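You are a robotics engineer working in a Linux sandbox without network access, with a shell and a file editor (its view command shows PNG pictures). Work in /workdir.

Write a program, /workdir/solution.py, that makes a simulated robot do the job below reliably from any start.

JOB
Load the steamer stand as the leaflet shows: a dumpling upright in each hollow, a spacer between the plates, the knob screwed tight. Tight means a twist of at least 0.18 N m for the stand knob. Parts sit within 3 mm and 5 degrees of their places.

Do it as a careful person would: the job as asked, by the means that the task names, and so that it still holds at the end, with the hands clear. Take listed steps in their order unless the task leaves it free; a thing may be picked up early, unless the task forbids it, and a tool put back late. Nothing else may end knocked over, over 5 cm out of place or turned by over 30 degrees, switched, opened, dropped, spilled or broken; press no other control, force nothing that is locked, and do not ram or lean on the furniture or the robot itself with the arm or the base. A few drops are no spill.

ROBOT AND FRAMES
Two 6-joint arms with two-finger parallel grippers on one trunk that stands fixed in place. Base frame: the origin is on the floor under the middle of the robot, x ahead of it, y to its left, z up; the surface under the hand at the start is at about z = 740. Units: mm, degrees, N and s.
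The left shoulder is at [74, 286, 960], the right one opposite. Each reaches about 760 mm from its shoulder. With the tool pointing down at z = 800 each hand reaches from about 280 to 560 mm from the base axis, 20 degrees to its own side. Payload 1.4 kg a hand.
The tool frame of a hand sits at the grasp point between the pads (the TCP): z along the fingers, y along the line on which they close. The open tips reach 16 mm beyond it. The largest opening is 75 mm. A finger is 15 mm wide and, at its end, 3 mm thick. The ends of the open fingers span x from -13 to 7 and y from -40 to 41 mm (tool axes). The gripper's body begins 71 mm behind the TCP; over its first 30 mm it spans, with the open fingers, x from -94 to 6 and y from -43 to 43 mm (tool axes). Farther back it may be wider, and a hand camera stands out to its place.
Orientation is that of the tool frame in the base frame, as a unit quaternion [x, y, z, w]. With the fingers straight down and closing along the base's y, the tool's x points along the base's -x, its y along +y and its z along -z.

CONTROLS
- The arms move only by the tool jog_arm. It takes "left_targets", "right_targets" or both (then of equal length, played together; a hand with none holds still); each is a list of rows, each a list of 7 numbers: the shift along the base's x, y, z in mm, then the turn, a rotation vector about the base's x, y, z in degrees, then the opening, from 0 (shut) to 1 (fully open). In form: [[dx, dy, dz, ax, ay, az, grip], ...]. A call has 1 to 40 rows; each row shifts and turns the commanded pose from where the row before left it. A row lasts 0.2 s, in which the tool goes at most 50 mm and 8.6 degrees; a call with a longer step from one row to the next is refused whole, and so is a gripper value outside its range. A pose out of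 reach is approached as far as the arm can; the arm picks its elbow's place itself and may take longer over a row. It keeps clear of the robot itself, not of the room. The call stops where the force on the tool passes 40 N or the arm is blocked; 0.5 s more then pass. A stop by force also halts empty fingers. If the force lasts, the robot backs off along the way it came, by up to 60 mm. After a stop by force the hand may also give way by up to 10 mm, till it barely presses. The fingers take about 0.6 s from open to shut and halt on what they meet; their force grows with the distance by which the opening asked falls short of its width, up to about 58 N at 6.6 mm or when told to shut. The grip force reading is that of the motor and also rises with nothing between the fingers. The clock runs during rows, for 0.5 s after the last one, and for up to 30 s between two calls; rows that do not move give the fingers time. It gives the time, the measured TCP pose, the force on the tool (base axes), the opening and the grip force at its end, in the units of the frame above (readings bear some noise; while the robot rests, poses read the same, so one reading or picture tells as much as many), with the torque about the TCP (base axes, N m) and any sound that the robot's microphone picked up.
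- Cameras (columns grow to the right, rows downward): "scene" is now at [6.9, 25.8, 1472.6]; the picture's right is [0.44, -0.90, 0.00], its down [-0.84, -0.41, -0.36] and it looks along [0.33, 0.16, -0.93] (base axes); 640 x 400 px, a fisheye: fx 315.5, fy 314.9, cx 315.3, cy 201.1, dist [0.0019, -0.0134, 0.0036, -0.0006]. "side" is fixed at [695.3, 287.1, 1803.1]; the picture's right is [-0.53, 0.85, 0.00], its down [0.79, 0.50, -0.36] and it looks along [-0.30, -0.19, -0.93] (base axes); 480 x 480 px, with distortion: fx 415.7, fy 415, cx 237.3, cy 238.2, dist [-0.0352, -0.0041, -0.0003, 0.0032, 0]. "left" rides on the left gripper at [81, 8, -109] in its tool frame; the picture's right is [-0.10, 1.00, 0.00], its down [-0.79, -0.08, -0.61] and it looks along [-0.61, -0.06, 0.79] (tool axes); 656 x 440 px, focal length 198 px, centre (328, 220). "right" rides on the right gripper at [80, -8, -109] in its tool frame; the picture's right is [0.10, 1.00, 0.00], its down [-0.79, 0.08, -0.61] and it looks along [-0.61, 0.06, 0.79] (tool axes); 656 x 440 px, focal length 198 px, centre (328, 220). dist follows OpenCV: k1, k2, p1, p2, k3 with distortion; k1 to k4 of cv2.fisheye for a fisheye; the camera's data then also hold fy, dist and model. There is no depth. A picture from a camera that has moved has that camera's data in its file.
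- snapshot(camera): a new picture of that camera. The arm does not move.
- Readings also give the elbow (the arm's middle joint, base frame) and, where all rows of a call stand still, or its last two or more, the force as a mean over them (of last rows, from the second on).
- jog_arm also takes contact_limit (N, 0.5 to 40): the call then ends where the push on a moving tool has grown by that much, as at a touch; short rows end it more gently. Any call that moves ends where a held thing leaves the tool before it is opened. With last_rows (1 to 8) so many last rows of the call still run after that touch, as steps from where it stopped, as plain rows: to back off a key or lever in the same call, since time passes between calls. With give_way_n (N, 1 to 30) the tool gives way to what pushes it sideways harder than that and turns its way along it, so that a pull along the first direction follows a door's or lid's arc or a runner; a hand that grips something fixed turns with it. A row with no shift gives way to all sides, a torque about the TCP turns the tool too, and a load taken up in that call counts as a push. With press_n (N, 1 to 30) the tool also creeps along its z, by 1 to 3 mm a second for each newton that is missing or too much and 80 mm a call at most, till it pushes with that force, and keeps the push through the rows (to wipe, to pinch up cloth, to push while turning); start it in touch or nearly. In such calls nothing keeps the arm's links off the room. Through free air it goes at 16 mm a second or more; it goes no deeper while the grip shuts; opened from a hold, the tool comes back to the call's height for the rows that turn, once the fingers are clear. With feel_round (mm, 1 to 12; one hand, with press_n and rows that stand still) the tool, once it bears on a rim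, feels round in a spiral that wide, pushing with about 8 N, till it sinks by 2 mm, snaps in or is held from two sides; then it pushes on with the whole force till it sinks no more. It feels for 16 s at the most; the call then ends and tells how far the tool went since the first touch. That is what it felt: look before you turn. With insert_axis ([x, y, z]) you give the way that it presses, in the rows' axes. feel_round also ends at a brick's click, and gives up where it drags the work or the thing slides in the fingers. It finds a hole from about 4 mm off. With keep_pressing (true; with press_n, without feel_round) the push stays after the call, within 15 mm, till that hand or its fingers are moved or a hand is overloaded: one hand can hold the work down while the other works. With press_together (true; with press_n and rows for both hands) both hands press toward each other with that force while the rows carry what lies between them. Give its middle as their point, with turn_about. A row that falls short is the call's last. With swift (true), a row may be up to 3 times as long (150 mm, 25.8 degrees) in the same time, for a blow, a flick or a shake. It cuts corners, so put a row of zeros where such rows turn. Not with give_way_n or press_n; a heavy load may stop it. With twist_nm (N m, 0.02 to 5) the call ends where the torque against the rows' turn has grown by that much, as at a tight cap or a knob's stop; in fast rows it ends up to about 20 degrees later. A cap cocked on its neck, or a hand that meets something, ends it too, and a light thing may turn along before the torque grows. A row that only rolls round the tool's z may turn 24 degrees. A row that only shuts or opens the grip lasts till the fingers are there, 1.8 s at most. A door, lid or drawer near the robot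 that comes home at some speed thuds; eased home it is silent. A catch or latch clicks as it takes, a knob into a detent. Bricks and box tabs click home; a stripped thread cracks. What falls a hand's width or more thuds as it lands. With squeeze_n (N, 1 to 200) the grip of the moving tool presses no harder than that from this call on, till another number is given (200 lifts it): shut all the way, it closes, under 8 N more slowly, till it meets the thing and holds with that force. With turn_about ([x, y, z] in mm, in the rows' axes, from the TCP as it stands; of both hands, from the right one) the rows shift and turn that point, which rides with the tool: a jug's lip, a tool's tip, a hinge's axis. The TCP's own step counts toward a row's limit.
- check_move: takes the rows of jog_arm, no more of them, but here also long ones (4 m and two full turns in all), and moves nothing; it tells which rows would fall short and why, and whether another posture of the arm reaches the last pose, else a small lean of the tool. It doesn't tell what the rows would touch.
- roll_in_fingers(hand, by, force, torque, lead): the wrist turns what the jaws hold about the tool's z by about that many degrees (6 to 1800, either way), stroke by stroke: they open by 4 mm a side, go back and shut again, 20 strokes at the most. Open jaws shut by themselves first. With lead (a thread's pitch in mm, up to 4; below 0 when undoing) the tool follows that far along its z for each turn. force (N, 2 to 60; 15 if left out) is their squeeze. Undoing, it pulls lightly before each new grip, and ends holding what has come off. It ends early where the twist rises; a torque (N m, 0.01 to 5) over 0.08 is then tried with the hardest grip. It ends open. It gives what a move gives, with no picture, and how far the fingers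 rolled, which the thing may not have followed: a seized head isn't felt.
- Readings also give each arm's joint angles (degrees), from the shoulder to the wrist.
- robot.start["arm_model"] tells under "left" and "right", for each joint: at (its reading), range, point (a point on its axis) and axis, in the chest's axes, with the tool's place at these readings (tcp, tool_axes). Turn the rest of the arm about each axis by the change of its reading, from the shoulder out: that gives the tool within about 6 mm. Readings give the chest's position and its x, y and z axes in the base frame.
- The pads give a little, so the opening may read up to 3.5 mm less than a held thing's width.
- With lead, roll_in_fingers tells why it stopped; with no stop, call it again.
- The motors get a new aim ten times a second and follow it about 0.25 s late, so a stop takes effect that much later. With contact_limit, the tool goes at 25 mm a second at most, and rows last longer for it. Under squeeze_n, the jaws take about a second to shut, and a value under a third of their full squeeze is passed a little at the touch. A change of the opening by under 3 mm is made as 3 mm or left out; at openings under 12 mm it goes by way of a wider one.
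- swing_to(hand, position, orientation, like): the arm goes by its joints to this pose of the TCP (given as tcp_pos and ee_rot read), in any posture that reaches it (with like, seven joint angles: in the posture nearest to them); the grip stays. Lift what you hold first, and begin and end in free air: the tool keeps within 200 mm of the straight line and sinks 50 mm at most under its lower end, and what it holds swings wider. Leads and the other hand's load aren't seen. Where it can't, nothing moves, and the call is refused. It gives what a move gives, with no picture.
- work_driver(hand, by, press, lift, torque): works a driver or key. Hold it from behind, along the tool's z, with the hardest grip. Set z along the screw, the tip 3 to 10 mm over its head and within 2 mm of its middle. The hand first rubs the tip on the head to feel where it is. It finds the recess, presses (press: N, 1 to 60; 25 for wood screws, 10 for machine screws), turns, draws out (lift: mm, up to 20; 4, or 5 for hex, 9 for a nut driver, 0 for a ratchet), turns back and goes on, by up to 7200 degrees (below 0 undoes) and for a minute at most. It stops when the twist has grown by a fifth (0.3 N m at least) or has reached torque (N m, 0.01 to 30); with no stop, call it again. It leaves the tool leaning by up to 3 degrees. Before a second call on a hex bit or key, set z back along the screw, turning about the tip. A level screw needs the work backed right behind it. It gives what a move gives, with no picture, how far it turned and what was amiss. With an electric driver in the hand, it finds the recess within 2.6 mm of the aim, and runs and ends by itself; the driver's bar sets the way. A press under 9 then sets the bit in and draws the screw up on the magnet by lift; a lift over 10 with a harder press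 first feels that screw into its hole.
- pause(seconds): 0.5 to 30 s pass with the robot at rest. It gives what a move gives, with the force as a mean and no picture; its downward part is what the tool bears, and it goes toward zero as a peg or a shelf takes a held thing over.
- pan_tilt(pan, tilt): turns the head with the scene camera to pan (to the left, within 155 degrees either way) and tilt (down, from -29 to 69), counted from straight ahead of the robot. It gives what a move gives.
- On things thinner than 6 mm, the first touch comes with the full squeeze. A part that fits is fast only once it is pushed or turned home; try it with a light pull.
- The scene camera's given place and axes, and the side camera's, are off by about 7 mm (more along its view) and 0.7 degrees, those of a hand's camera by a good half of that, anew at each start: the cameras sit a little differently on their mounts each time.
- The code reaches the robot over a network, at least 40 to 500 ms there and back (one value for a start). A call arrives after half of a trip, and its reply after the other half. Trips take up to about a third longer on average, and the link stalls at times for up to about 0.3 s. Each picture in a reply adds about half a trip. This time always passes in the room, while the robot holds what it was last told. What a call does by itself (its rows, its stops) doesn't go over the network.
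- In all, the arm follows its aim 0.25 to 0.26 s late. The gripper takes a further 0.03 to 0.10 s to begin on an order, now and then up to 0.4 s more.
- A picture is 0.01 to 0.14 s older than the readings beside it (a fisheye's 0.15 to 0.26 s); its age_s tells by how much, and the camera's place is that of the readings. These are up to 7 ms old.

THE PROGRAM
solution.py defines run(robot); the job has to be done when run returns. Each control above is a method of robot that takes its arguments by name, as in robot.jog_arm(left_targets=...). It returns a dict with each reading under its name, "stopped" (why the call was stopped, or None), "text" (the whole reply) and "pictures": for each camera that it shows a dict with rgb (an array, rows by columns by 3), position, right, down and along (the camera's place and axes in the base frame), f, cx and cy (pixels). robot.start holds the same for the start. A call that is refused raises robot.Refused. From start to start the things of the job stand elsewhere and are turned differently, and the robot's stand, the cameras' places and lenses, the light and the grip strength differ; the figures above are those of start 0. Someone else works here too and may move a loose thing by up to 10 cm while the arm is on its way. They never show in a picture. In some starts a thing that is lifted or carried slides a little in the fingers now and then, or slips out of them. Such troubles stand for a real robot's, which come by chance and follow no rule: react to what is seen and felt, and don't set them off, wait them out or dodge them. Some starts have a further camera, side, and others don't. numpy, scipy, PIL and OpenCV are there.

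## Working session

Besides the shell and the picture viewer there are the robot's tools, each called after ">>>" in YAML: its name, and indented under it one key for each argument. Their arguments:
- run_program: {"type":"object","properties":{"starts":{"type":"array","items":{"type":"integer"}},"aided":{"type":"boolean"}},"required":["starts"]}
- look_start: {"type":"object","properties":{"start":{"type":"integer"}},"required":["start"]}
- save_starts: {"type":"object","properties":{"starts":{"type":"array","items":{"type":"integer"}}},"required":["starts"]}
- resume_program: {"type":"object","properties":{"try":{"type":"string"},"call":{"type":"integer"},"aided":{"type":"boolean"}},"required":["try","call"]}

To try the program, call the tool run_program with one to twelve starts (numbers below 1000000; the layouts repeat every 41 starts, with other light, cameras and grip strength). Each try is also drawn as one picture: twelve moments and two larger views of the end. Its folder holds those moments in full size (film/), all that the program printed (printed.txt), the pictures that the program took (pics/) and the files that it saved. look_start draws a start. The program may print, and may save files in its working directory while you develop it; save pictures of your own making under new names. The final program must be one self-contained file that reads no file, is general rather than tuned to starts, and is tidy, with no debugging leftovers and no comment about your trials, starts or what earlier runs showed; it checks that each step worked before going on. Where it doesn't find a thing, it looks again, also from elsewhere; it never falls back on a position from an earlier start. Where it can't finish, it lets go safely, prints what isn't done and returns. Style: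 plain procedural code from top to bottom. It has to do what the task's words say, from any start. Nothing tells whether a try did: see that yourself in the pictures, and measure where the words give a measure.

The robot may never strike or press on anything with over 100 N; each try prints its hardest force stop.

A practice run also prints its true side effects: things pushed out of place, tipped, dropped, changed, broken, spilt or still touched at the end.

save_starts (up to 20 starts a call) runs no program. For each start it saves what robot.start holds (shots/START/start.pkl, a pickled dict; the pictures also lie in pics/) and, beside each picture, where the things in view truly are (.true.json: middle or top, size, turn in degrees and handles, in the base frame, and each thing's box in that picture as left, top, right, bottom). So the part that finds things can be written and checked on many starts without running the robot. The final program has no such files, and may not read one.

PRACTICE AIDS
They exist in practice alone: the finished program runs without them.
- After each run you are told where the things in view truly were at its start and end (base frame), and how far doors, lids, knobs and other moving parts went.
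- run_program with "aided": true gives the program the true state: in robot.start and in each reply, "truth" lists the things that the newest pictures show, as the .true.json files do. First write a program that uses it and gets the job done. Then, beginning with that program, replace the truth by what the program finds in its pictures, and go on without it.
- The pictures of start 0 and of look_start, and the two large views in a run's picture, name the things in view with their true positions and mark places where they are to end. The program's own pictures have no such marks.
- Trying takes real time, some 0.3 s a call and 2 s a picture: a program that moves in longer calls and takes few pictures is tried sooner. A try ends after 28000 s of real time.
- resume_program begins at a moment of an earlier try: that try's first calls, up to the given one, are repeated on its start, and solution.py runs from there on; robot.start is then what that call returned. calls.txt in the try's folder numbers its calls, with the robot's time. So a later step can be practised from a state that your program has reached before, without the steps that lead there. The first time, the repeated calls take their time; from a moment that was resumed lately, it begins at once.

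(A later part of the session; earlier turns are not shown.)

```bash
cd /workdir && cat src/p6_skills.py
```

```text
# ---------------------------------------------------------------- what is where

def in_tool(thing, tool):
    return new_thing(thing.kind, (thing.place - tool[0]) @ tool[1], tool[1].T @ thing.axes)


def in_room(load, tool):
    return new_thing(load.kind, tool[0] + tool[1] @ load.place, tool[1] @ load.axes)


def yaw_of(thing):
    return bearing(thing.axes[:, 0])


def stack(kind=None):
    """The parts that are in their places, from the bottom up."""
    return sorted((thing for thing in W.things if thing.done and kind in (None, thing.kind)), key=lambda thing: thing.place[2])


def loose(kind):
    return [thing for thing in obstacles() if thing.kind == kind and not thing.done]


def lies_on(plate, kind, place):
    return plate.kind == "plate" and kind in SMALL and length((plate.place - place)[:2]) < RADIUS["plate"]


def astray():
    """Loose parts that lie on a plate."""
    return [thing for thing in obstacles() if not thing.done and any(lies_on(other, thing.kind, thing.place) for other in obstacles())]


def fallen(thing):
    """Whether a loose part has to be stood up first; on a plate, it may lean more than can be seen."""
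    return lean_of(thing) > 20 or thing in astray()


def seat():
    """Where the next part comes to rest on the rod."""
    return W.stand.place + UP * sum(HEIGHT[thing.kind] for thing in stack() if thing.kind in ("stand", "plate", "spacer"))


def rod_top():
    return W.stand.place + HEIGHT["rod"] * UP


def hollows():
    return on_thing(stack("plate")[-1], HOLLOWS)


def empty_hollows():
    return [n for n, base in enumerate(hollows()) if all(length(thing.place - base) > 10 for thing in stack("dumpling"))]


def sits_right(dumpling, within=3.3):
    return lean_of(dumpling) < 20 and length(hollows() - dumpling.place).min() < within


def held_things(view):
    arm = W.arms.get(view.camera)
    return [in_room(arm.load, view.tool)] if arm and arm.load else []


def in_the_way(view, kind, place, but=None):
    """What may hide a part at a place or blur its outline; of a plate that it lies on, only the hub."""
    level = support_height(kind, place)
    others = [other for other in with_rod(obstacles(but)) if other.place[2] + HEIGHT[other.kind] > level]
    return [new_thing("spacer", other.place + 4 * UP) if lies_on(other, kind, place) else other for other in others] + held_things(view)


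def lose(thing):
    """Forget a part that is not where it was thought to be; it will be searched for."""
    W.things.remove(thing)
    W.lost_at = thing.place
    return thing


def spot(view, thing):
    """Refine where a loose thing is and which way up. Says whether the picture shows that."""
    others = in_the_way(view, thing.kind, waist_of(thing), thing)
    on_steel = thing.kind == "dumpling" and any(lies_on(other, thing.kind, thing.place) for other in obstacles())
    found, seen, fits = fit_outline(view, thing, SLIDING, others)
    good = seen > 0.3 and fits > 0.6 and not on_steel
    found, score = found if good else thing, 0
    if thing.kind == "plate" and good:
        found, score = fit_holes(view, found, SLIDING_AND_SPINNING, others)
        found, good = new_thing("plate", at_height(found.place, thing.place[2]), about(2, yaw_of(found))), score >= 8
    elif thing.kind == "dumpling" and thing.sure and lean_of(thing) > 20:
        found, score, _ = dumpling_from([sight_dumpling(view, waist_of(thing), 10)], waist_of(thing), thing.axes[:, 2])
        good = score > LIKELY - 0.07
    elif thing.kind == "dumpling":
        standing = found if lean_of(found) < 20 else resting("dumpling", waist_of(found))
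        pleated, score = fit_pleats(view, standing, square(6 if good else 9), others)
        found, good = (pleated, True) if score > PLEATED else (found, good and thing.sure and length(found.place - thing.place) < 5)
    elif thing.kind in FALLEN and not (good and thing.sure):
        found = identify(view, thing.kind, waist_of(found), others)
        good = found is not None
    note("spot", thing.kind, good, good and (found.place, found.place - thing.place, round(lean_of(found))), "%.2f %.2f %.2f" % (seen, fits, score), "doubt %.2f" % view.doubt, vs_truth(found or thing))
    if good:
        thing.place, thing.axes, thing.sure = found.place, found.axes, True
    return good


def study_dumpling(view, dumpling):
    """Find out from several sides how a dumpling lies. Says whether it is there."""
    waist, sightings, dumpling.sure = waist_of(resting("dumpling", waist_of(dumpling))) + 4 * UP, [], False
    for view in chain([view], islice(views_of(waist), 3)):
        if sightings and spot(view, dumpling):
            return True
        sightings.append(sight_dumpling(view, waist, 15))
        found, score, lead = dumpling_from(sightings, waist)
        note("study", found.place, "%d %d %.2f %.2f" % (lean_of(found), bearing(found.axes[:, 2]), score, lead), vs_truth(found))
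        if len(sightings) > 1 and (lead > 0.12 or score < LIKELY - 0.1):
            break
    if score > LIKELY:
        found = found if lean_of(found) > 35 else resting("dumpling", waist_of(found))
        dumpling.place, dumpling.axes, dumpling.sure = found.place, found.axes, True
    return dumpling.sure


def spot_or_lose(view, thing):
    """Spot a part, from other sides if something is there that this picture does not show well. Says whether it did."""
    if spot(view, thing):
        return True
    pixels = project(view, waist_of(thing) + square(4, 2)[None])
    if thing.kind in SMALL and sample((view.grades["table"] + view.grades["leaf"]).astype(np.float32), pixels, 0).mean() < 0.6:
        if study_dumpling(view, thing) if thing.kind == "dumpling" else any(spot(other, thing) for other in views_of(waist_of(thing))):
            return False
    W.mirages.append(lose(thing))
    raise Trouble(f"the {thing.kind} is not where it was")


def top_layer():
    """The top plate, or else the stand, and what it bears."""
    return [thing for thing in stack() if thing.place[2] >= (stack("plate") or [W.stand])[-1].place[2]]


def spin_about_rod(things, angle):
    spin, rod = about(2, angle), W.stand.place
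    for thing in things:
        thing.place, thing.axes = rod + spin @ (thing.place - rod), spin @ thing.axes


def spot_stand(view):
    """Refine where the stand is, by its top plate once it has one. Says whether that worked."""
    before, top = W.stand.place, (stack("plate") or [W.stand])[-1]
    if top is W.stand:
        found, seen, fits = fit_outline(view, top, SLIDING, obstacles(top) + held_things(view))
        good = seen > 0.45 and fits > 0.55
        found = found if length(found.place - before) > 2.5 else top
        note("stand", found.place - before, "%.2f %.2f" % (seen, fits), "doubt %.2f" % view.doubt, vs_truth(found))
    else:
        others = top_layer()[1:] + [new_thing("rod", before)] + held_things(view)
        found, holes = fit_holes(view, top, SLIDING_AND_SPINNING, others)
        good = holes >= 7
        if not good:
            found, holes = fit_holes(view, top, SLIDING_AND_SPINNING, others, 22)
            good = holes >= 10
        note("stack", found.place - top.place, "%.1f" % (yaw_of(found) - yaw_of(top)), holes, "doubt %.2f" % view.doubt, vs_truth(found))
    if good and (view.doubt < 1.2 or length(found.place - top.place) > 6):
        spin_about_rod(top_layer(), yaw_of(found) - yaw_of(top))
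        for thing in stack():
            thing.place = thing.place + (found.place - before) * [1, 1, 0]
    return good


def on_the_rod(view, kind, base):
    """The part, if the picture shows one of this kind on the rod with its base there; else None."""
    guess = new_thing(kind, base)
    if kind == "plate":
        found, holes = fit_holes(view, guess, SLIDING_AND_SPINNING, [new_thing("rod", W.stand.place)])
        guess.axes, guess.done = about(2, yaw_of(found)), holes >= 9
    else:
        core = base + 0.75 * CLOUDS[kind][::6] + HEIGHT[kind] / 8 * UP
        cover = sample(np.float32(view.grades[kind] * in_sight(view, [])), project(view, core + square(3, 1.5)[:, None]), 0).mean(1).max()
        guess.done = cover > {"spacer": 0.33, "knob": 0.92}[kind]
        note("cover %.2f" % cover)
    note("on the rod?", kind, guess.done, vs_truth(guess))
    guess.sure = True
    return guess if guess.done else None


def still_holds(arm):
    if arm.load.kind == "dumpling":
        return 22 < arm.width < 38 and arm.pinch > 0.7
    return -4.5 < arm.width - HOLDS[arm.load.kind].width < 3


def fit_held_plate(view, plate):
    """Fit the holes of a plate that may have slid, tipped or turned in the fingers."""
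    changes = [np.r_[-down * UP, tip * view.tool[1][:, 1]] for down in (0, 4, 8) for tip in (0, 4, -4)]
    guesses = [moved(plate, change, view.tool[0]) for change in changes]
    return max((fit_holes(view, guess, 5 * np.eye(6), yaws=np.arange(-18, 19.0)) for guess in guesses), key=lambda fit: fit[1])


def check_load(arm, view, standing=False):
    """Measure how the part sits in the fingers: where it stands as they shut, or later how far it has slid down."""
    load, held = arm.load, in_room(arm.load, view.tool)
    if not still_holds(arm):
        raise Trouble(f"the {load.kind} has left the fingers")
    across = view.tool[1][:, 1]
    along = np.cross(across, UP) if standing else UP
    if load.kind == "plate":
        found, holes = fit_held_plate(view, held)
        good = holes >= 8
        note("holes", holes)
    elif load.kind == "dumpling":
        reach = np.arange(-5, 5.1, 0.5) if standing else np.arange(-15, 5, 0.5)
        shifts = np.array([far * along + aside * across for far in reach for aside in np.arange(-1.5, 2, 0.5)])
        found, score = fit_pleats(view, held, shifts, squash=np.eye(3) - (1 - arm.width / 36.4) * np.outer(across, across))
        good = score > PLEATED
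        note("pleats %.2f" % score)
    else:
        found, seen, fits = fit_outline(view, held, np.c_[[30 * along, 5 * across], np.zeros((2, 3))])
        good = seen > 0.15 and fits > 0.5
        note("outline %.2f %.2f" % (seen, fits))
    note("in hand", load.kind, good, (found.place - held.place) @ np.array([along, across]).T, turn_of(found.axes @ held.axes.T), arm.width, arm.pinch, vs_truth(held))
    if load.kind == "plate" and not good:
        raise Trouble("the plate has shifted in the fingers")
    shown = unit(held.place - view.place)[2] < -0.35 if standing else abs(found.place - held.place)[2] > 2
    if good and (shown or load.kind == "plate"):
        found = in_tool(found, view.tool)
        load.place, load.axes = found.place, found.axes


# ---------------------------------------------------------------- taking and putting

def hover_over(arm, thing, load, heading):
    """Go over a part and look at it. Says whether it stands as the plan took it to."""
    make_room_for(arm)
    jaws(arm, HOLDS[thing.kind].width + HOLDS[thing.kind].slack)
    place, axes = pose_for(load, thing.place, heading)
    travel(arm, place + HOVER * UP, axes)
    before = new_thing(thing.kind, thing.place, thing.axes)
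    if not spot_or_lose(look(arm), thing):
        return False
    spin = wrap(yaw_of(thing) - yaw_of(before), 90) if thing.kind == "plate" else 0
    return length(thing.place - before.place) < 10 and thing.axes[:, 2] @ before.axes[:, 2] > 0.95 and abs(spin) < 4


def grip(arm, thing, load):
    """Shut the jaws on a part, which they centre between them."""
    jaws(arm, 0, HOLDS[thing.kind].squeeze)
    view = look(arm)
    arm.load = in_tool(thing, view.tool)
    note("grip", arm.load.place - load.place, arm.width, arm.pinch)
    arm.load.place[1], arm.load.tilt, arm.load.thing = load.place[1], load.tilt, thing
    check_load(arm, view, standing=True)


def take(arm, thing, load, heading):
    place, axes = off_the_deck(*pose_for(load, thing.place, heading))
    come_down(arm, place, axes, (2.5, 2.2), load.place)
    grip(arm, thing, load)
    arm.bears = WEIGHT[thing.kind]
    glide(arm, place + HOVER * UP, axes, 0.3)
    check_load(arm, look(arm))


def let_go(arm, base):
    thing, hold, held = arm.load.thing, HOLDS[arm.load.kind], in_room(arm.load, tool_pose(arm))
    thing.place, thing.axes = base, about(2, yaw_of(held))
    if arm.load.tilt is not None:
        lean = FALLEN.get(thing.kind, [lean_of(held)])[0]
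        lying = 55 < lean_of(held) < (125 if thing.kind == "spacer" else 181)
        axes = about(2, bearing(held.axes[:, 2])) @ about(1, lean) if lying else np.eye(3)
        thing.place, thing.axes, thing.sure = resting(thing.kind, waist_of(held), axes).place, axes, False
    arm.load, arm.bears = None, 0.0
    jaws(arm, hold.width + hold.slack / 2)
    return thing


def lift_clear(arm, least=HOVER):
    """Lift the hand by the least height and on till it and its load are clear; straight up, if the arm reaches."""
    place, axes = tool_pose(arm)
    inward = -toward(bearing(place - arm.foot))
    places = np.array([place + up * UP + back * inward for back in (0, 25) for up in np.arange(least, 200, 10)])
    spare, gaps = clearance(arm, places, np.tile(axes, (len(places), 1, 1)), max(arm.opening, arm.width), obstacles(), arm.load)
    merits = np.where(spare > 0.5, np.minimum(gaps, 14) - length((places - place)[:, :2]), -99)
    glide(arm, places[np.argmax(merits.round(3))], axes, 0.3)


def put_down(arm, base, heading):
    """Put the part on the table or the leaf."""
    place, axes = pose_for(arm.load, base, heading)
    travel(arm, place + HOVER * UP, axes)
    check_load(arm, look(arm))
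    if arm.load.kind == "dumpling":
        come_down(arm, *pose_for(arm.load, base + 2 * UP, heading), (4, 1.8), arm.load.place)
    else:
        glide(arm, *pose_for(arm.load, base + 8 * UP, heading))
        touch_down(arm, *pose_for(arm.load, base, heading))
    thing = let_go(arm, base)
    lift_clear(arm)
    spot_or_lose(look(arm), thing)


def look_at_stand(arm, place, axes):
    """Find the stand from beside a pose over it, where the load does not hide it."""
    target = on_thing(stack("plate")[-1], STEAM_HOLES) if stack("plate") else on_thing(W.stand, CLOUDS["stand"][:72:3])
    offsets = [[way, out, 0, 0, tilt] for way in range(-32, 33, 8) for out in (0, -70, 50) for tilt in (0, 15)]
    places, attitudes = node_poses(arm, as_node(arm, place, axes) + offsets)
    spare, gaps = clearance(arm, places, attitudes, arm.width, obstacles(), arm.load)
    options = []
    for n in np.flatnonzero((spare > 3) & (gaps > 12)):
        view = Record(**{**vars(arm.view), "tool": (places[n], attitudes[n]), "width": arm.width})
        view.place, view.axes = lens_pose(arm, arm.errors, *view.tool)
        share = sample(in_sight(view, held_things(view)), project(view, target)[None], 0).mean()
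        detour = length(places[n] - place) + length(places[n] - tool_pose(arm)[0])
        options.append((0.5 * detour + 3 * offsets[n][4] - 700 * min(share, 0.85), n))
    for _, n in sorted(options)[:10:3]:
        with suppress(NoWay):
            travel(arm, places[n], attitudes[n])
            view = look(arm)
            if arm.load:
                check_load(arm, view)
            if spot_stand(view):
                return
    W.stand_lost, W.lost_at = True, W.stand.place
    raise Trouble("the stand is not where it was")


def onto_rod(arm, heading):
    """Lower the held part over the rod's end; where it lands on that instead, try a little to each side."""
    def pose(up, aside=0):
        return pose_for(arm.load, rod_top() + aside + up * UP, heading)

    look_at_stand(arm, *pose(22))
    travel(arm, *pose(22))
    check_load(arm, look(arm))
    for aside in np.vstack([np.zeros(3), 2.2 * toward(heading + np.array([0, 180, 90, 270]))]):
        come_down(arm, *pose(4, aside), (1.1, 3), arm.load.place)
        glide(arm, *pose(-11, aside), 0.1, False)
        view = look(arm)
        check_load(arm, view)
        depth = rod_top()[2] - in_room(arm.load, view.tool).place[2]
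        note("entered %.1f" % depth, aside, miss_of(arm, *pose(-11, aside)), arm.force)
        if depth > 3.5:
            arm.load.place = arm.load.place - aside @ view.tool[1]
            return
    raise Trouble(f"the {arm.load.kind} keeps missing the rod")


def thread_on(arm, heading, yaw=None):
    """Lower a spacer, or a plate with its hollows turned to yaw, down the rod."""
    onto_rod(arm, heading)
    base = seat()
    if yaw is not None:
        heading += wrap(yaw - yaw_of(in_room(arm.load, pose_for(arm.load, base, heading))), 90)
    glide(arm, *pose_for(arm.load, base + 6 * UP, heading), 0.25, False)
    touch_down(arm, *pose_for(arm.load, base, heading))
    thing = let_go(arm, base)
    thing.done = True
    leave_rod(arm)
    if thing.kind == "spacer" and not on_the_rod(arm.view, "spacer", base):
        lose(thing)
        raise Trouble("the spacer is not to be seen on the rod")


def leave_rod(arm):
    lift_clear(arm, max(HOVER, rod_top()[2] + 20 - tool_pose(arm)[0][2]))
    if not spot_stand(look(arm)):
        look_at_stand(arm, *tool_pose(arm))


def nest(arm, number, heading):
    """Set a dumpling into a hollow of the top plate."""
    def pose(up):
        return off_the_deck(*pose_for(arm.load, hollows()[number] + up * UP, heading))

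    travel(arm, *pose(HOVER))
    view = look(arm)
    check_load(arm, view)
    if not spot_stand(view):
        look_at_stand(arm, *pose(HOVER + 40))
        travel(arm, *pose(HOVER))
    come_down(arm, *pose(2.0), (1.4, 1.8), arm.load.place)
    dumpling = let_go(arm, hollows()[number])
    lift_clear(arm)
    view = look(arm)
    spot_stand(view)
    dumpling.place, dumpling.sure = hollows()[number], False
    spot_or_lose(view, dumpling)
    note("NESTED", dumpling.place - hollows()[number], vs_truth(dumpling))
    dumpling.done = sits_right(dumpling)
    if not dumpling.done:
        raise Trouble("the dumpling does not sit right in its hollow")


# ---------------------------------------------------------------- screwing

PITCH, THREAD_LENGTH, TIGHT = 1.25, 7.0, 0.38  # the twist read for tight leaves room for the joints' friction


def stroke_range(arm, load):
    """The first and last heading of the longest clockwise stroke that the arm can give the knob."""
    headings = bearing(W.stand.place - arm.foot) + np.arange(120, -121, -5.0)
    solids = [thing for thing in obstacles() if thing.kind != "knob"]
    spare = spare_angle(arm, motor_angles(arm, *pose_for(load, seat(), headings)))
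    good = (spare > 5) & np.isfinite(heading_costs(arm, load, seat(), 30, HOLDS["knob"].slack, solids, headings))
    runs = [run[good[run]] for run in np.split(np.arange(len(good)), np.flatnonzero(np.diff(good)) + 1)]
    run = max(runs, key=len)
    return (headings[run[0]], headings[run[-1]]) if len(run) else (0.0, 0.0)


def stroke(arm, first, last):
    """Turn the gripped knob, in ever smaller steps as it nears its seat. Says whether it is tight.

    The hand presses down meanwhile: only its friction on the table keeps the stand from turning along.
    """
    heading, twist = first, 0.0
    base = in_room(arm.load, tool_pose(arm)).place
    while heading > last and twist < TIGHT:
        arm.bears = -2.4 if twist > 0.13 or W.turned > 1500 else -0.8
        step = min(12 if twist > 0.13 else 28 if W.turned > 1500 else 80, heading - last)
        heading, W.turned = heading - step, W.turned + step
        glide(arm, *pose_for(arm.load, at_height(W.stand.place, base[2]), heading), 1.2 if step > 30 else 0.7, False)
        twist = arm.torque[2]
        note("turn %d" % W.turned, in_room(arm.load, tool_pose(arm)).place - seat(), arm.force, arm.torque)
    arm.bears = 0.0
    glide(arm, *pose_for(arm.load, at_height(W.stand.place, base[2]), heading + 10 * twist), 0.7, False)
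    return twist >= TIGHT


def screw_tight(arm, load):
    """Screw the knob down, stroke by stroke."""
    knob, (first, last) = stack("knob")[0], stroke_range(arm, load)

    def base():
        return seat() + max(THREAD_LENGTH - PITCH * W.turned / 360, 0) * UP

    while W.turned < 3600:
        if not arm.load:
            if not spot_stand(look(arm)):
                leave_rod(arm)
                travel(arm, *pose_for(load, base() + 30 * UP, first))
            glide(arm, *pose_for(load, base() + 2 * UP, first))
            knob.place = base()
            grip(arm, knob, load)
        tight = stroke(arm, first + wrap(bearing(tool_pose(arm)[1][:, 1]) - 90 - first), last)
        let_go(arm, base())
        jaws(arm, HOLDS["knob"].width + HOLDS["knob"].slack)
        if tight:
            break
        headings = np.linspace(last, first - 8, 60)
        follow(arm, through(arm, *pose_for(load, base() + 2 * UP, headings)), 1.4)
    lift_clear(arm, 20)
    view = look(arm)
    spot_stand(view)
    found, seen, fits = fit_outline(view, new_thing("knob", seat()), SINKING)
    note("KNOB", found.place - seat(), "%.2f %.2f" % (seen, fits), W.turned, vs_truth(found))
    if not tight:
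        raise Trouble("the knob turns without getting tight")
    if fits > 0.5 and found.place[2] > seat()[2] + 3.5:
        raise Trouble("the knob jams above the top plate")
    W.tight = True
```

```bash
cd /workdir && cat src/p7_job.py
```

```text
# ---------------------------------------------------------------- planning a transfer

def ways_to_put(kind, base, rise):
    """Every arm and hold that can lower such a part onto base, with the cost of each heading."""
    ways, solids = [], [thing for thing in obstacles() if thing not in astray()]
    for arm in W.arms.values():
        for rank, tilt in enumerate(tilt for tilt in HOLDS[kind].tilts if tilt <= 45):
            load = ideal_load(kind, tilt)
            costs = heading_costs(arm, load, base, rise, HOLDS[kind].slack / 2, solids) + HOLDS[kind].reluctance * rank
            if np.isfinite(costs.min()):
                ways.append(Record(arm=arm, load=load, costs=costs))
    return ways


def ways_to_screw():
    """Every arm and hold that gives the knob long strokes; it is put on where a stroke begins."""
    ways = []
    for arm in W.arms.values():
        for rank, tilt in enumerate(HOLDS["knob"].tilts[:3]):
            load = ideal_load("knob", tilt)
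            first, last = stroke_range(arm, load)
            if first - last > 80:
                costs = np.where(abs(wrap(HEADINGS - first + 10)) <= 5, 1200 / (first - last) + 0.2 * rank, np.inf)
                ways.append(Record(arm=arm, load=load, costs=costs))
    return ways


def best_transfer(thing, ways, yaw=None):
    """The cheapest way that can also pick the thing up, with the heading for that; or None."""
    best = None
    for way in sorted(ways, key=lambda way: way.costs.min()):
        if best and way.costs.min() + 3.8 > best.cost:
            break
        spin = 0 if yaw is None else wrap(yaw - yaw_of(thing), 90)
        picks = heading_costs(way.arm, way.load, thing.place, HOVER, HOLDS[thing.kind].slack, obstacles(thing), HEADINGS - spin)
        total = picks[:, None] + way.costs + abs(wrap(HEADINGS[:, None] - HEADINGS)) / 400
        if yaw is not None:
            total[(HEADINGS[:, None] - HEADINGS) % 90 != 0] = np.inf
        if np.isfinite(total.min()) and (best is None or total.min() < best.cost):
            best = Record(**vars(way), cost=total.min(), thing=thing, pick=HEADINGS[np.argmin(total.min(1))] - spin)
    return best


def best_heading(arm, base, rise, yaw=None):
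    """The handiest heading for lowering the part that is held onto base."""
    headings = HEADINGS
    if yaw is not None:
        headings = yaw - yaw_of(in_room(arm.load, pose_for(arm.load, base, 0.0))) + np.arange(0, 360, 90)
    now = bearing(tool_pose(arm)[1][:, 1]) - 90
    costs = heading_costs(arm, arm.load, base, rise, HOLDS[arm.load.kind].slack / 2, obstacles(), headings)
    if not np.isfinite(costs.min()):
        raise Trouble(f"the {arm.load.kind} cannot be put in its place as it is held")
    return headings[np.argmin(costs + abs(wrap(headings - now)) / 400)]


def reach_costs(arm, load, bases):
    """How awkward it is for the joints alone to take a part from each of these places."""
    headings = bearing(bases - arm.foot)[:, None] + np.arange(-90, 91, 30)
    places, axes = pose_for(load, bases[:, None], headings)
    spare = np.minimum(*(spare_angle(arm, motor_angles(arm, places + up * UP, axes)) for up in (0, HOVER))).max(1)
    return np.where(spare > 3, 60 / np.clip(spare, 3, 25), np.inf)


def free_places(thing):
    """Where a part could be put, and what speaks against each place; dumplings belong on the leaf."""
    step = 2 if thing.kind == "stand" else 4
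    places = PLAN[::step, ::step].reshape(-1, 3)
    on_leaf = plan_value(W.room_on_leaf, places) * (thing.kind == "dumpling")
    room = np.maximum(plan_value(W.room_on_table, places), on_leaf) - RADIUS[thing.kind]
    for other in obstacles(thing):
        radii = sum(RADIUS["plate" if kind == "stand" else kind] for kind in (thing.kind, other.kind))
        room = np.minimum(room, length((places - other.place)[:, :2]) - radii)
    costs = 2.5 * ramp(room, 40, 12) + 12 * (on_leaf <= 0) * (thing.kind == "dumpling")
    return (places + 4 * UP * (on_leaf > 0)[:, None])[room > 10], costs[room > 10]


def bases_at(places, load):
    """Where a load's base is as it touches down at these places."""
    return places if load.tilt is None else places - UP * (CLOUDS[load.kind] @ (attitude(0, load.tilt) @ load.axes)[2]).min()


def best_put(arm, load, thing, places, costs, then=None):
    """The cheapest of the most promising places, as cost, base and heading. A hold that has to work there next is given as load and turn."""
    best, bases, costs = (np.inf, None, None), bases_at(places, load), costs.copy()
    for _ in range(24):
        n = np.argmin(costs)
        if not costs[n] + 3.8 < best[0]:
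            break
        puts = sum(heading_costs(arm, hold, bases[n], HOVER, HOLDS[thing.kind].slack, obstacles(thing), HEADINGS + turned)
                   for hold, turned in [(load, 0)] + ([then] if then else []))
        best = min(best, (costs[n] + puts.min(), bases[n], HEADINGS[np.argmin(puts)]), key=lambda option: option[0])
        costs[length(places - places[n]) < (20 if np.isfinite(puts.min()) else 35)] = np.inf
    return best


def ways_to_pick(thing):
    """Every arm and hold that can take an upright part, with the best heading and its cost."""
    ways = []
    for arm, (rank, tilt) in product(W.arms.values(), enumerate(HOLDS[thing.kind].tilts)):
        load, headings = ideal_load(thing.kind, tilt), bearing(thing.place - arm.foot) + HEADINGS / (4 if tilt > 50 else 1)
        costs = heading_costs(arm, load, thing.place, HOVER, HOLDS[thing.kind].slack, obstacles(thing), headings)
        if np.isfinite(costs.min()):
            ways.append((arm, load, headings[np.argmin(costs)], costs.min() + 0.3 * HOLDS[thing.kind].reluctance * rank))
    return ways


def shift_thing(thing, places, wishes):
    """Move a loose part to one of these places; wishes gives the cost of each. Says whether there was a way."""
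    options = [(wishes + reach_costs(arm, load, places) + cost, arm, load, pick) for arm, load, pick, cost in ways_to_pick(thing)]
    best = None
    for costs, arm, load, pick in sorted(options, key=lambda option: option[0].min()):
        if best is None or costs.min() + 3.8 < best[0]:
            cost, place, put = best_put(arm, load, thing, places, costs)
            if np.isfinite(cost) and (best is None or cost < best[0]):
                best = cost, arm, load, pick, place, put
    if best is None:
        return False
    _, arm, load, pick, place, put = best
    note("SHIFT", thing.kind, thing.place, "->", place, arm.name, "tilt %.0f" % tilt_of(load), pick, put, "cost %.1f" % best[0])
    if hover_over(arm, thing, load, pick):
        take(arm, thing, load, pick)
        put_down(arm, place, put)
    return True


def set_aside(arm):
    """Put what the hand holds down on a free place nearby."""
    places, cramped = free_places(arm.load.thing)
    costs = cramped + reach_costs(arm, arm.load, bases_at(places, arm.load)) + length(places - tool_pose(arm)[0]) / 150
    cost, base, heading = best_put(arm, arm.load, arm.load.thing, places, costs)
    if not np.isfinite(cost):
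        raise Trouble(f"there is no place to put the {arm.load.kind} down")
    arm.load.thing.sure = False
    put_down(arm, base, heading)


def ways_to_pitch(thing):
    """For each arm and each tilt that it may end with, the best hold on a fallen part; the cheapest first.

    Jaws that come askew turn a hard part till it lies square between them; a spacer also end to end.
    """
    askew = wrap(HEADINGS, 90 if thing.kind == "spacer" else 180) * (20 < lean_of(thing) < 160)
    picks, ways = bearing(thing.axes[:, 2]) + HEADINGS, {}
    tilts = PITCHES + {"dumpling": (), "spacer": (54, 57), "knob": (55, 59)}[thing.kind]
    for arm, first, depth in product(W.arms.values(), tilts, (7, 3.5)):
        centred = fallen_load(thing, 0, first, depth)
        centred.place = waist_of(centred)
        costs = heading_costs(arm, centred, waist_of(thing), HOVER, HOLDS[thing.kind].slack, obstacles(thing), picks)
        for n in np.flatnonzero(np.isfinite(costs) & (abs(askew) <= 30)):
            spin = askew[n] * (thing.kind != "dumpling")
            load = fallen_load(thing, picks[n] - spin, first, depth)
            for last in PITCHES if first in PITCHES else (50,):
                left = lean_of(in_room(load, (0, attitude(0, last))))
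                left = min(left, 180 - left) if thing.kind == "spacer" else left
                cost = costs[n] + abs(askew[n]) / 15 + 7 / depth + max(left, 10) / 6 + 8 * (left > SMALL[thing.kind]) + abs(last - first) / 60
                if (arm.name, last) not in ways or cost < ways[arm.name, last].cost:
                    ways[arm.name, last] = Record(arm=arm, load=load, pick=picks[n], spin=spin, last=last, left=left, cost=cost)
    return sorted(ways.values(), key=lambda way: way.cost)


def set_upright(thing):
    """Pitch a fallen part up till it can right itself, or lay it down so that the hand can do that next. Says whether there was a way."""
    places, cramped = free_places(thing)
    for way in ways_to_pitch(thing):
        pitched = Record(**{**vars(way.load), "tilt": way.last})
        laid = in_room(pitched, (0, attitude(0, way.last)))
        further = bearing(laid.axes[:, 2]) + 180
        then = (fallen_load(laid, further, max(PITCHES)), further) if way.left > SMALL[thing.kind] else None
        costs = cramped / 2 + reach_costs(way.arm, pitched, bases_at(places, pitched)) + length(places - thing.place) / 150
        cost, base, heading = best_put(way.arm, pitched, thing, places, costs, then)
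        if np.isfinite(cost):
            note("UPRIGHT", thing.kind, thing.place, "%d %d" % (lean_of(thing), bearing(thing.axes[:, 2])), "->", base, way.arm.name, "pick %d" % way.pick, way.spin, way.load.tilt, way.last, "left %d" % way.left, heading, "cost %.1f %.1f" % (way.cost, cost))
            if hover_over(way.arm, thing, way.load, way.pick):
                squared = moved(thing, np.r_[np.zeros(5), way.spin], waist_of(thing))
                thing.place, thing.axes = squared.place, squared.axes
                take(way.arm, thing, way.load, way.pick)
                way.arm.load.tilt = way.last
                put_down(way.arm, bases_at(at_height(base, support_height(thing.kind, base)), way.arm.load), heading)
            return True
    return False


def bring_nearer(thing, ways):
    """Stand a part where one of these ways can pick it up. Says whether there was a way."""
    places, cramped = free_places(thing)
    wishes = np.min([np.minimum(reach_costs(way.arm, way.load, places), length(places - way.arm.foot) / 10) + way.costs.min() for way in ways], 0)
    away = length(places - thing.place)
    return shift_thing(thing, places, wishes + cramped + away / 300 + 99 * (away < 30))


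def clear_round(thing):
    """Move a loose neighbour away that keeps the hands from a part. Says whether there is one that can be moved."""
    def graspable_without(others):
        things, W.things = W.things, [each for each in W.things if each not in others]
        found = ways_to_pitch(thing) if fallen(thing) else ways_to_pick(thing)
        W.things = things
        return bool(found)

    near = [other for other in obstacles(thing) if not other.done and length(other.place - thing.place) < 160 + RADIUS[other.kind]]
    if near and graspable_without(near):
        for other in sorted(near, key=lambda other: (not graspable_without([other]), length(other.place - thing.place))):
            places, cramped = free_places(other)
            wishes = cramped + 20 * ramp(length(places - thing.place) - RADIUS[other.kind], 200, 80) + length(places - other.place) / 150
            if set_upright(other) if fallen(other) else shift_thing(other, places, wishes):
                return True
    return False


def fetch(kind, ways, yaw=None):
    """Pick up the handiest part of a kind, after bringing one within reach if need be. Returns the arm."""
    for arm in W.arms.values():
        if arm.load and arm.load.kind == kind and arm.load.tilt is None:
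            if any(way.arm is arm and abs(tilt_of(way.load) - tilt_of(arm.load)) < 8 for way in ways):
                return arm
        if arm.load:
            set_aside(arm)
    if not ways:
        raise Trouble(f"neither arm can put the {kind} in its place")
    for _ in range(10):
        if any(set_upright(thing) for thing in loose(kind) if fallen(thing)):
            continue
        things = sorted((thing for thing in loose(kind) if not fallen(thing)), key=lambda thing: length(thing.place - W.stand.place))
        plans = [plan for plan in (best_transfer(thing, ways, yaw) for thing in things[:4]) if plan]
        plan = min(plans, key=lambda plan: plan.cost + things.index(plan.thing) / 2, default=None)
        awkward = plan is None or plan.cost > min(way.costs.min() for way in ways) + 16
        if awkward and any(bring_nearer(thing, ways) for thing in things):
            continue
        if plan is None and any(clear_round(thing) for thing in loose(kind)):
            continue
        if plan is None:
            raise Trouble(f"neither arm can take the {kind}" if loose(kind) else f"no {kind} has been found")
        note("FETCH", kind, plan.thing.place, plan.arm.name, "tilt %.0f" % tilt_of(plan.load), "pick %.0f" % plan.pick, "cost %.1f" % plan.cost)
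        if hover_over(plan.arm, plan.thing, plan.load, plan.pick):
            take(plan.arm, plan.thing, plan.load, plan.pick)
            return plan.arm
    raise Trouble(f"no {kind} could be brought within reach")


# ---------------------------------------------------------------- the steps of the job

def stand_cost(places):
    near, far = np.sort([length((places - arm.foot)[..., :2]) for arm in W.arms.values()], 0)
    return np.maximum(near - 365, 0) / 5 + np.maximum(310 - near, 0) / 5 + np.maximum(far - 400, 0) / 40


def place_stand():
    """Move the stand to where the arms can work from above its rod."""
    if "stand" in missing():
        raise Trouble("the stand has not been found")
    empty_hands()
    places, cramped = free_places(W.stand)
    wishes = stand_cost(places) + cramped + length(places - W.stand.place) / 100
    W.stand_moves += 1
    if stand_cost(W.stand.place) < wishes.min() + 1 + W.stand_moves:
        W.stand.done = True
    elif not (shift_thing(W.stand, places, wishes) or clear_round(W.stand)):
        raise Trouble("neither arm can move the stand")


def nearest_arm(place):
    return min(W.arms.values(), key=lambda arm: length((place - arm.foot)[:2]))


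def gather():
    """Bring a part nearer that takes a stretched arm, while the stack is not yet in that arm's way."""
    def reach(thing):
        return length((thing.place - nearest_arm(thing.place).foot)[:2])

    empty_hands()
    for thing in sorted(obstacles(), key=reach):
        way = Record(arm=nearest_arm(W.stand.place), load=ideal_load(thing.kind, 0), costs=np.zeros(1))
        if reach(thing) > 640 and not fallen(thing) and (bring_nearer(thing, [way]) or clear_round(thing)):
            return
    W.gathered = True


def add_plate():
    yaw = yaw_of(stack("plate")[0]) if stack("plate") else bearing(W.stand.place - nearest_arm(W.stand.place).foot)
    rise = (rod_top() - seat())[2] + 22
    arm = fetch("plate", ways_to_put("plate", seat(), rise), yaw)
    thread_on(arm, best_heading(arm, seat(), rise, yaw), yaw)


def twist_of_top_plate():
    return wrap(yaw_of(stack("plate")[0]) - yaw_of(stack("plate")[-1]), 90)


def turn_plate():
    """Turn the top plate on the rod till its hollows lie over those of the first."""
    plate, options = stack("plate")[-1], []
    rise, slack = rod_top()[2] - plate.place[2] + 22, HOLDS["plate"].slack
    solids = [thing for thing in obstacles(plate) if thing.kind != "spacer" or not thing.done]
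    for arm, tilt in product(W.arms.values(), HOLDS["plate"].tilts):
        load = ideal_load("plate", tilt)
        costs = heading_costs(arm, load, plate.place, rise, slack, solids) + reach_costs(arm, load, plate.place[None])
        options.append((costs.min() + abs(tilt) / 20, arm, load, HEADINGS[np.argmin(costs)]))
    cost, arm, load, heading = min(options, key=lambda option: option[0])
    if not np.isfinite(cost):
        raise Trouble("neither arm can turn the top plate")
    note("TURN", twist_of_top_plate(), arm.name, tilt_of(load), heading, cost)
    make_room_for(arm)
    jaws(arm, HOLDS["plate"].width + slack)
    travel(arm, *pose_for(load, plate.place + rise * UP, heading))
    spot_stand(look(arm))
    twist = twist_of_top_plate()
    glide(arm, *pose_for(load, plate.place + 14 * UP, heading))
    come_down(arm, *pose_for(load, plate.place, heading), (2.5, 2.2), load.place)
    jaws(arm, 0, HOLDS["plate"].squeeze)
    glide(arm, *pose_for(load, plate.place + UP, heading + twist), 0.2, False)
    spin_about_rod(top_layer(), twist)
    jaws(arm, HOLDS["plate"].width + slack / 2)
    leave_rod(arm)


def add_spacer():
    rise = (rod_top() - seat())[2] + 22
    arm = fetch("spacer", ways_to_put("spacer", seat(), rise))
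    thread_on(arm, best_heading(arm, seat(), rise))


def add_dumpling():
    number = empty_hollows()[0]
    arm = fetch("dumpling", ways_to_put("dumpling", hollows()[number], HOVER))
    nest(arm, number, best_heading(arm, hollows()[number], HOVER))


def add_knob():
    arm = fetch("knob", ways_to_screw())
    onto_rod(arm, stroke_range(arm, arm.load)[0])
    knob = arm.load.thing
    knob.place, knob.done, W.turned = seat() + THREAD_LENGTH * UP, True, 0.0
    screw_tight(arm, ideal_load("knob", tilt_of(arm.load)))


def tighten_knob():
    """Take up the screwing again with the knob already on the rod."""
    way = min(ways_to_screw(), key=lambda way: way.costs.min(), default=None)
    if way is None:
        raise Trouble("neither arm can turn the knob")
    make_room_for(way.arm)
    jaws(way.arm, HOLDS["knob"].width + HOLDS["knob"].slack)
    place, axes = pose_for(way.load, stack("knob")[0].place, stroke_range(way.arm, way.load)[0])
    travel(way.arm, place + 30 * UP, axes)
    screw_tight(way.arm, way.load)


def next_kind():
    """The kind of part that the leaflet asks for next; None once all are on."""
    plates, spacers = len(stack("plate")), len(stack("spacer"))
    if not stack("stand"):
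        return "stand"
    if plates and empty_hollows():
        return "dumpling"
    if plates < COUNT["plate"]:
        return "plate" if plates == spacers else "spacer"
    return None if stack("knob") else "knob"


def next_step():
    """What is to be done next; None when all is done."""
    if stack("plate") and not stack("knob") and abs(twist_of_top_plate()) > 3.5:
        return turn_plate
    if stack("stand") and not W.gathered:
        return gather
    steps = {"stand": place_stand, "plate": add_plate, "dumpling": add_dumpling, "spacer": add_spacer, "knob": add_knob}
    return steps[next_kind()] if next_kind() else None if W.tight else tighten_knob


# ---------------------------------------------------------------- searching and recovering

def missing():
    return [kind for kind in COUNT if sum(thing.kind == kind for thing in W.things) < COUNT[kind]]


def review(thing):
    """Look closely at a small part that has been dropped, moved or perhaps hit."""
    view = next(views_of(waist_of(thing)), None)
    if view is None:
        W.mirages.append(lose(thing))
        raise Trouble(f"neither hand gets near the {thing.kind}")
    if thing.done:
        spot_stand(view)
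    spot_or_lose(view, thing)
    thing.done = thing.done and sits_right(thing, 4.5)


def welcome(found):
    """Take in a part that a search has turned up, unless it cannot be there or a closer look shows that it is not."""
    level = support_height(found.kind, found.place)
    others = [other for other in obstacles() if other.place[2] + HEIGHT[other.kind] > level and not lies_on(other, found.kind, found.place)]
    apart = all(length((waist_of(found) - waist_of(other))[:2]) > 0.8 * (RADIUS[found.kind] + RADIUS[other.kind]) for other in others)
    mirages = sum(other.kind == found.kind and length(other.place - found.place) < 12 for other in W.mirages)
    leaflet = found.kind == "dumpling" and plan_value(W.to_leaflet, found.place) < 3
    if found.kind in missing() and apart and mirages < 3 and not leaflet and plan_value(W.on_table, found.place):
        found.sure = not W.surveyed
        W.things.append(found)
        W.stand = found if found.kind == "stand" else W.stand
        note("found", found.kind, found.place, lean_of(found), vs_truth(found))
        if found.kind in SMALL and not found.sure:
            lost_at = W.lost_at
            with suppress(Trouble):
                review(found)
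            W.lost_at = lost_at


def search_plate(view, plate):
    """Take in the small parts that lie on a plate."""
    for kind in set(missing()) & set(SMALL):
        if plate.done:
            spot_stand(view)
        else:
            spot(view, plate)
        others = in_the_way(view, kind, plate.place)
        if kind == "dumpling":
            candidates = [scan_for_dumpling(view, plate, [other for other in others if other.kind == kind])]
        else:
            candidates = [identify(view, kind, found.place, others) for found in find_shapes(view, kind, plate.place, 70, others, plate.place[2] + 7)[:2]]
        for found in candidates:
            if found and lies_on(plate, kind, found.place):
                welcome(found)


def search_view(view):
    """Take in the missing parts that a picture shows."""
    def close_to(place):
        offset = place - view.place
        return view.camera in HANDS and length(offset) < 330 and unit(offset) @ view.axes[:, 2] > 0.65

    if next_kind() in {"plate", "spacer", "knob"} & set(missing()) and not W.stand_lost and close_to(seat()):
        if length((W.lost_at - seat())[:2]) < 30:  # it may have slipped from the fingers and down the rod
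            found = on_the_rod(view, next_kind(), seat() + THREAD_LENGTH * UP * (next_kind() == "knob"))
            W.things += [found] if found else []
    for plate in stack("plate")[-1:] * (not W.stand_lost) + loose("plate"):
        if close_to(plate.place):
            search_plate(view, plate)
    for kind in missing():
        for found in find_shapes(view, kind, (450, 100), 600, obstacles() + held_things(view) if W.surveyed else ()):
            welcome(found)
    if W.stand_lost:
        top = (stack("plate") or [W.stand])[-1]
        others = [thing for thing in obstacles() if not thing.done] + held_things(view)
        for found in find_shapes(view, top.kind, top.place, 130, others, top.place[2])[:1]:
            shift = found.place - top.place
            for thing in stack():
                thing.place = thing.place + shift
            W.stand_lost, W.stand.done = False, top is not W.stand
            note("found the stand", shift, view.camera)


def search_views():
    """Pictures for a search: with the hands as they are, with the head, of each plate, then from all round."""
    for arm in W.arms.values():
        if not parked(arm):
            yield look(arm)
    plates = sorted(stack("plate")[-1:] + loose("plate"), key=lambda plate: length((plate.place - W.lost_at)[:2]))
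    if stack("stand") and not W.stand_lost and length((W.lost_at - seat())[:2]) < 110:
        yield from islice(views_of(seat()), 2)
    make_room_for(None)
    yield head_view(10, 55)
    for plate in plates if set(missing()) & set(SMALL) else ():
        yield from islice(views_of(plate.place + DECK * UP), 3)
    for pan in (-15, 35):
        make_room_for(None)
        yield head_view(pan, 62)
    stations = [(arm, *survey_pose(arm, *station)) for arm in W.arms.values() for station in SURVEY]
    for arm, place, axes in sorted(stations, key=lambda station: (length(station[0].foot - W.lost_at), length(station[1] - W.lost_at))):
        make_room_for(arm)
        with suppress(NoWay):
            travel(arm, place + 25 * UP, axes)
            yield look(arm)


def search():
    views = search_views()
    while (missing() or W.stand_lost) and (view := next(views, None)):
        search_view(view)
    if W.stand_lost:
        raise Trouble("the search has not found the stand")
    for thing in obstacles():
        if thing.kind in SMALL and not thing.sure:
            review(thing)


def clear_hands():
    """After a step has failed: let go of what is in its place or has left the fingers, and lift the hands clear."""
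    for arm in W.arms.values():
        if arm.load and arm.load.thing.done:
            let_go(arm, arm.load.thing.place)
        elif arm.load and not still_holds(arm):
            arm.load.thing.place = in_room(arm.load, tool_pose(arm)).place
            lose(arm.load.thing)
            arm.load, arm.bears = None, 0.0
            for thing in obstacles():
                exposed = not thing.done or (thing.kind == "dumpling" and thing.place[2] > stack("plate")[-1].place[2])
                thing.sure = thing.sure and not (exposed and length((thing.place - W.lost_at)[:2]) < 50)
        elif arm.load and arm.slips > 1:
            jaws(arm, 0, HOLDS[arm.load.kind].squeeze)
        if arm.shut and not arm.load:
            jaws(arm, min(max(arm.width + 14, 36), JAW_SPAN))
        if not parked(arm):
            lift_clear(arm, 0)


def empty_hands():
    for arm in W.arms.values():
        if arm.load:
            set_aside(arm)


def work():
    """Take the steps in their order; after one that fails, find out how things lie and go on from there."""
    failures = in_a_row = 0
    while in_a_row or next_step():
        checkpoint()
        try:
            if in_a_row:
                clear_hands()
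                search()
                if in_a_row % 2 == 0:
                    empty_hands()
            if next_step():
                next_step()()
            in_a_row = 0
        except Trouble as trouble:
            failures, in_a_row = failures + 1, in_a_row + 1
            if in_a_row > 8 or failures > 50:
                raise
            print(f"Trying again: {trouble}.")


def wake(robot):
    vars(W).clear()
    vars(W).update(robot=robot, random=np.random.default_rng(0), arms={name: new_arm(name, robot.start) for name in HANDS},
                   lean=np.zeros(3), fit=np.zeros(79), sightings={name: [] for name in HANDS},
                   map_places=np.zeros((0, 2)), map_looks=np.zeros((0, 128), np.float32), things=[], mirages=[], surveyed=False,
                   stand=None, stand_moves=0, stand_lost=False, lost_at=np.array([450, 100, TABLE]), gathered=False, turned=0.0, tight=False)


def survey():
    """Map the table and find the parts."""
    view = head_view()
    map_fixtures(view)
    search_view(view)
    W.surveyed = True
    search()


def run(robot):
    wake(robot)
    try:
        calibrate()
        survey()
        work()
        print("The steamer stand is loaded and its knob is tight.")
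    except Trouble as trouble:
        left = [f"{COUNT[kind] - len(stack(kind))} x {kind}" for kind in list(COUNT)[1:] if len(stack(kind)) < COUNT[kind]]
        print(f"Giving up: {trouble}. Not done: {', '.join(left + ['tightening the knob'])}.")
    if W.surveyed:
        for wind_down in (clear_hands, empty_hands, lambda: make_room_for(None)):
            with suppress(Trouble):
                wind_down()
```

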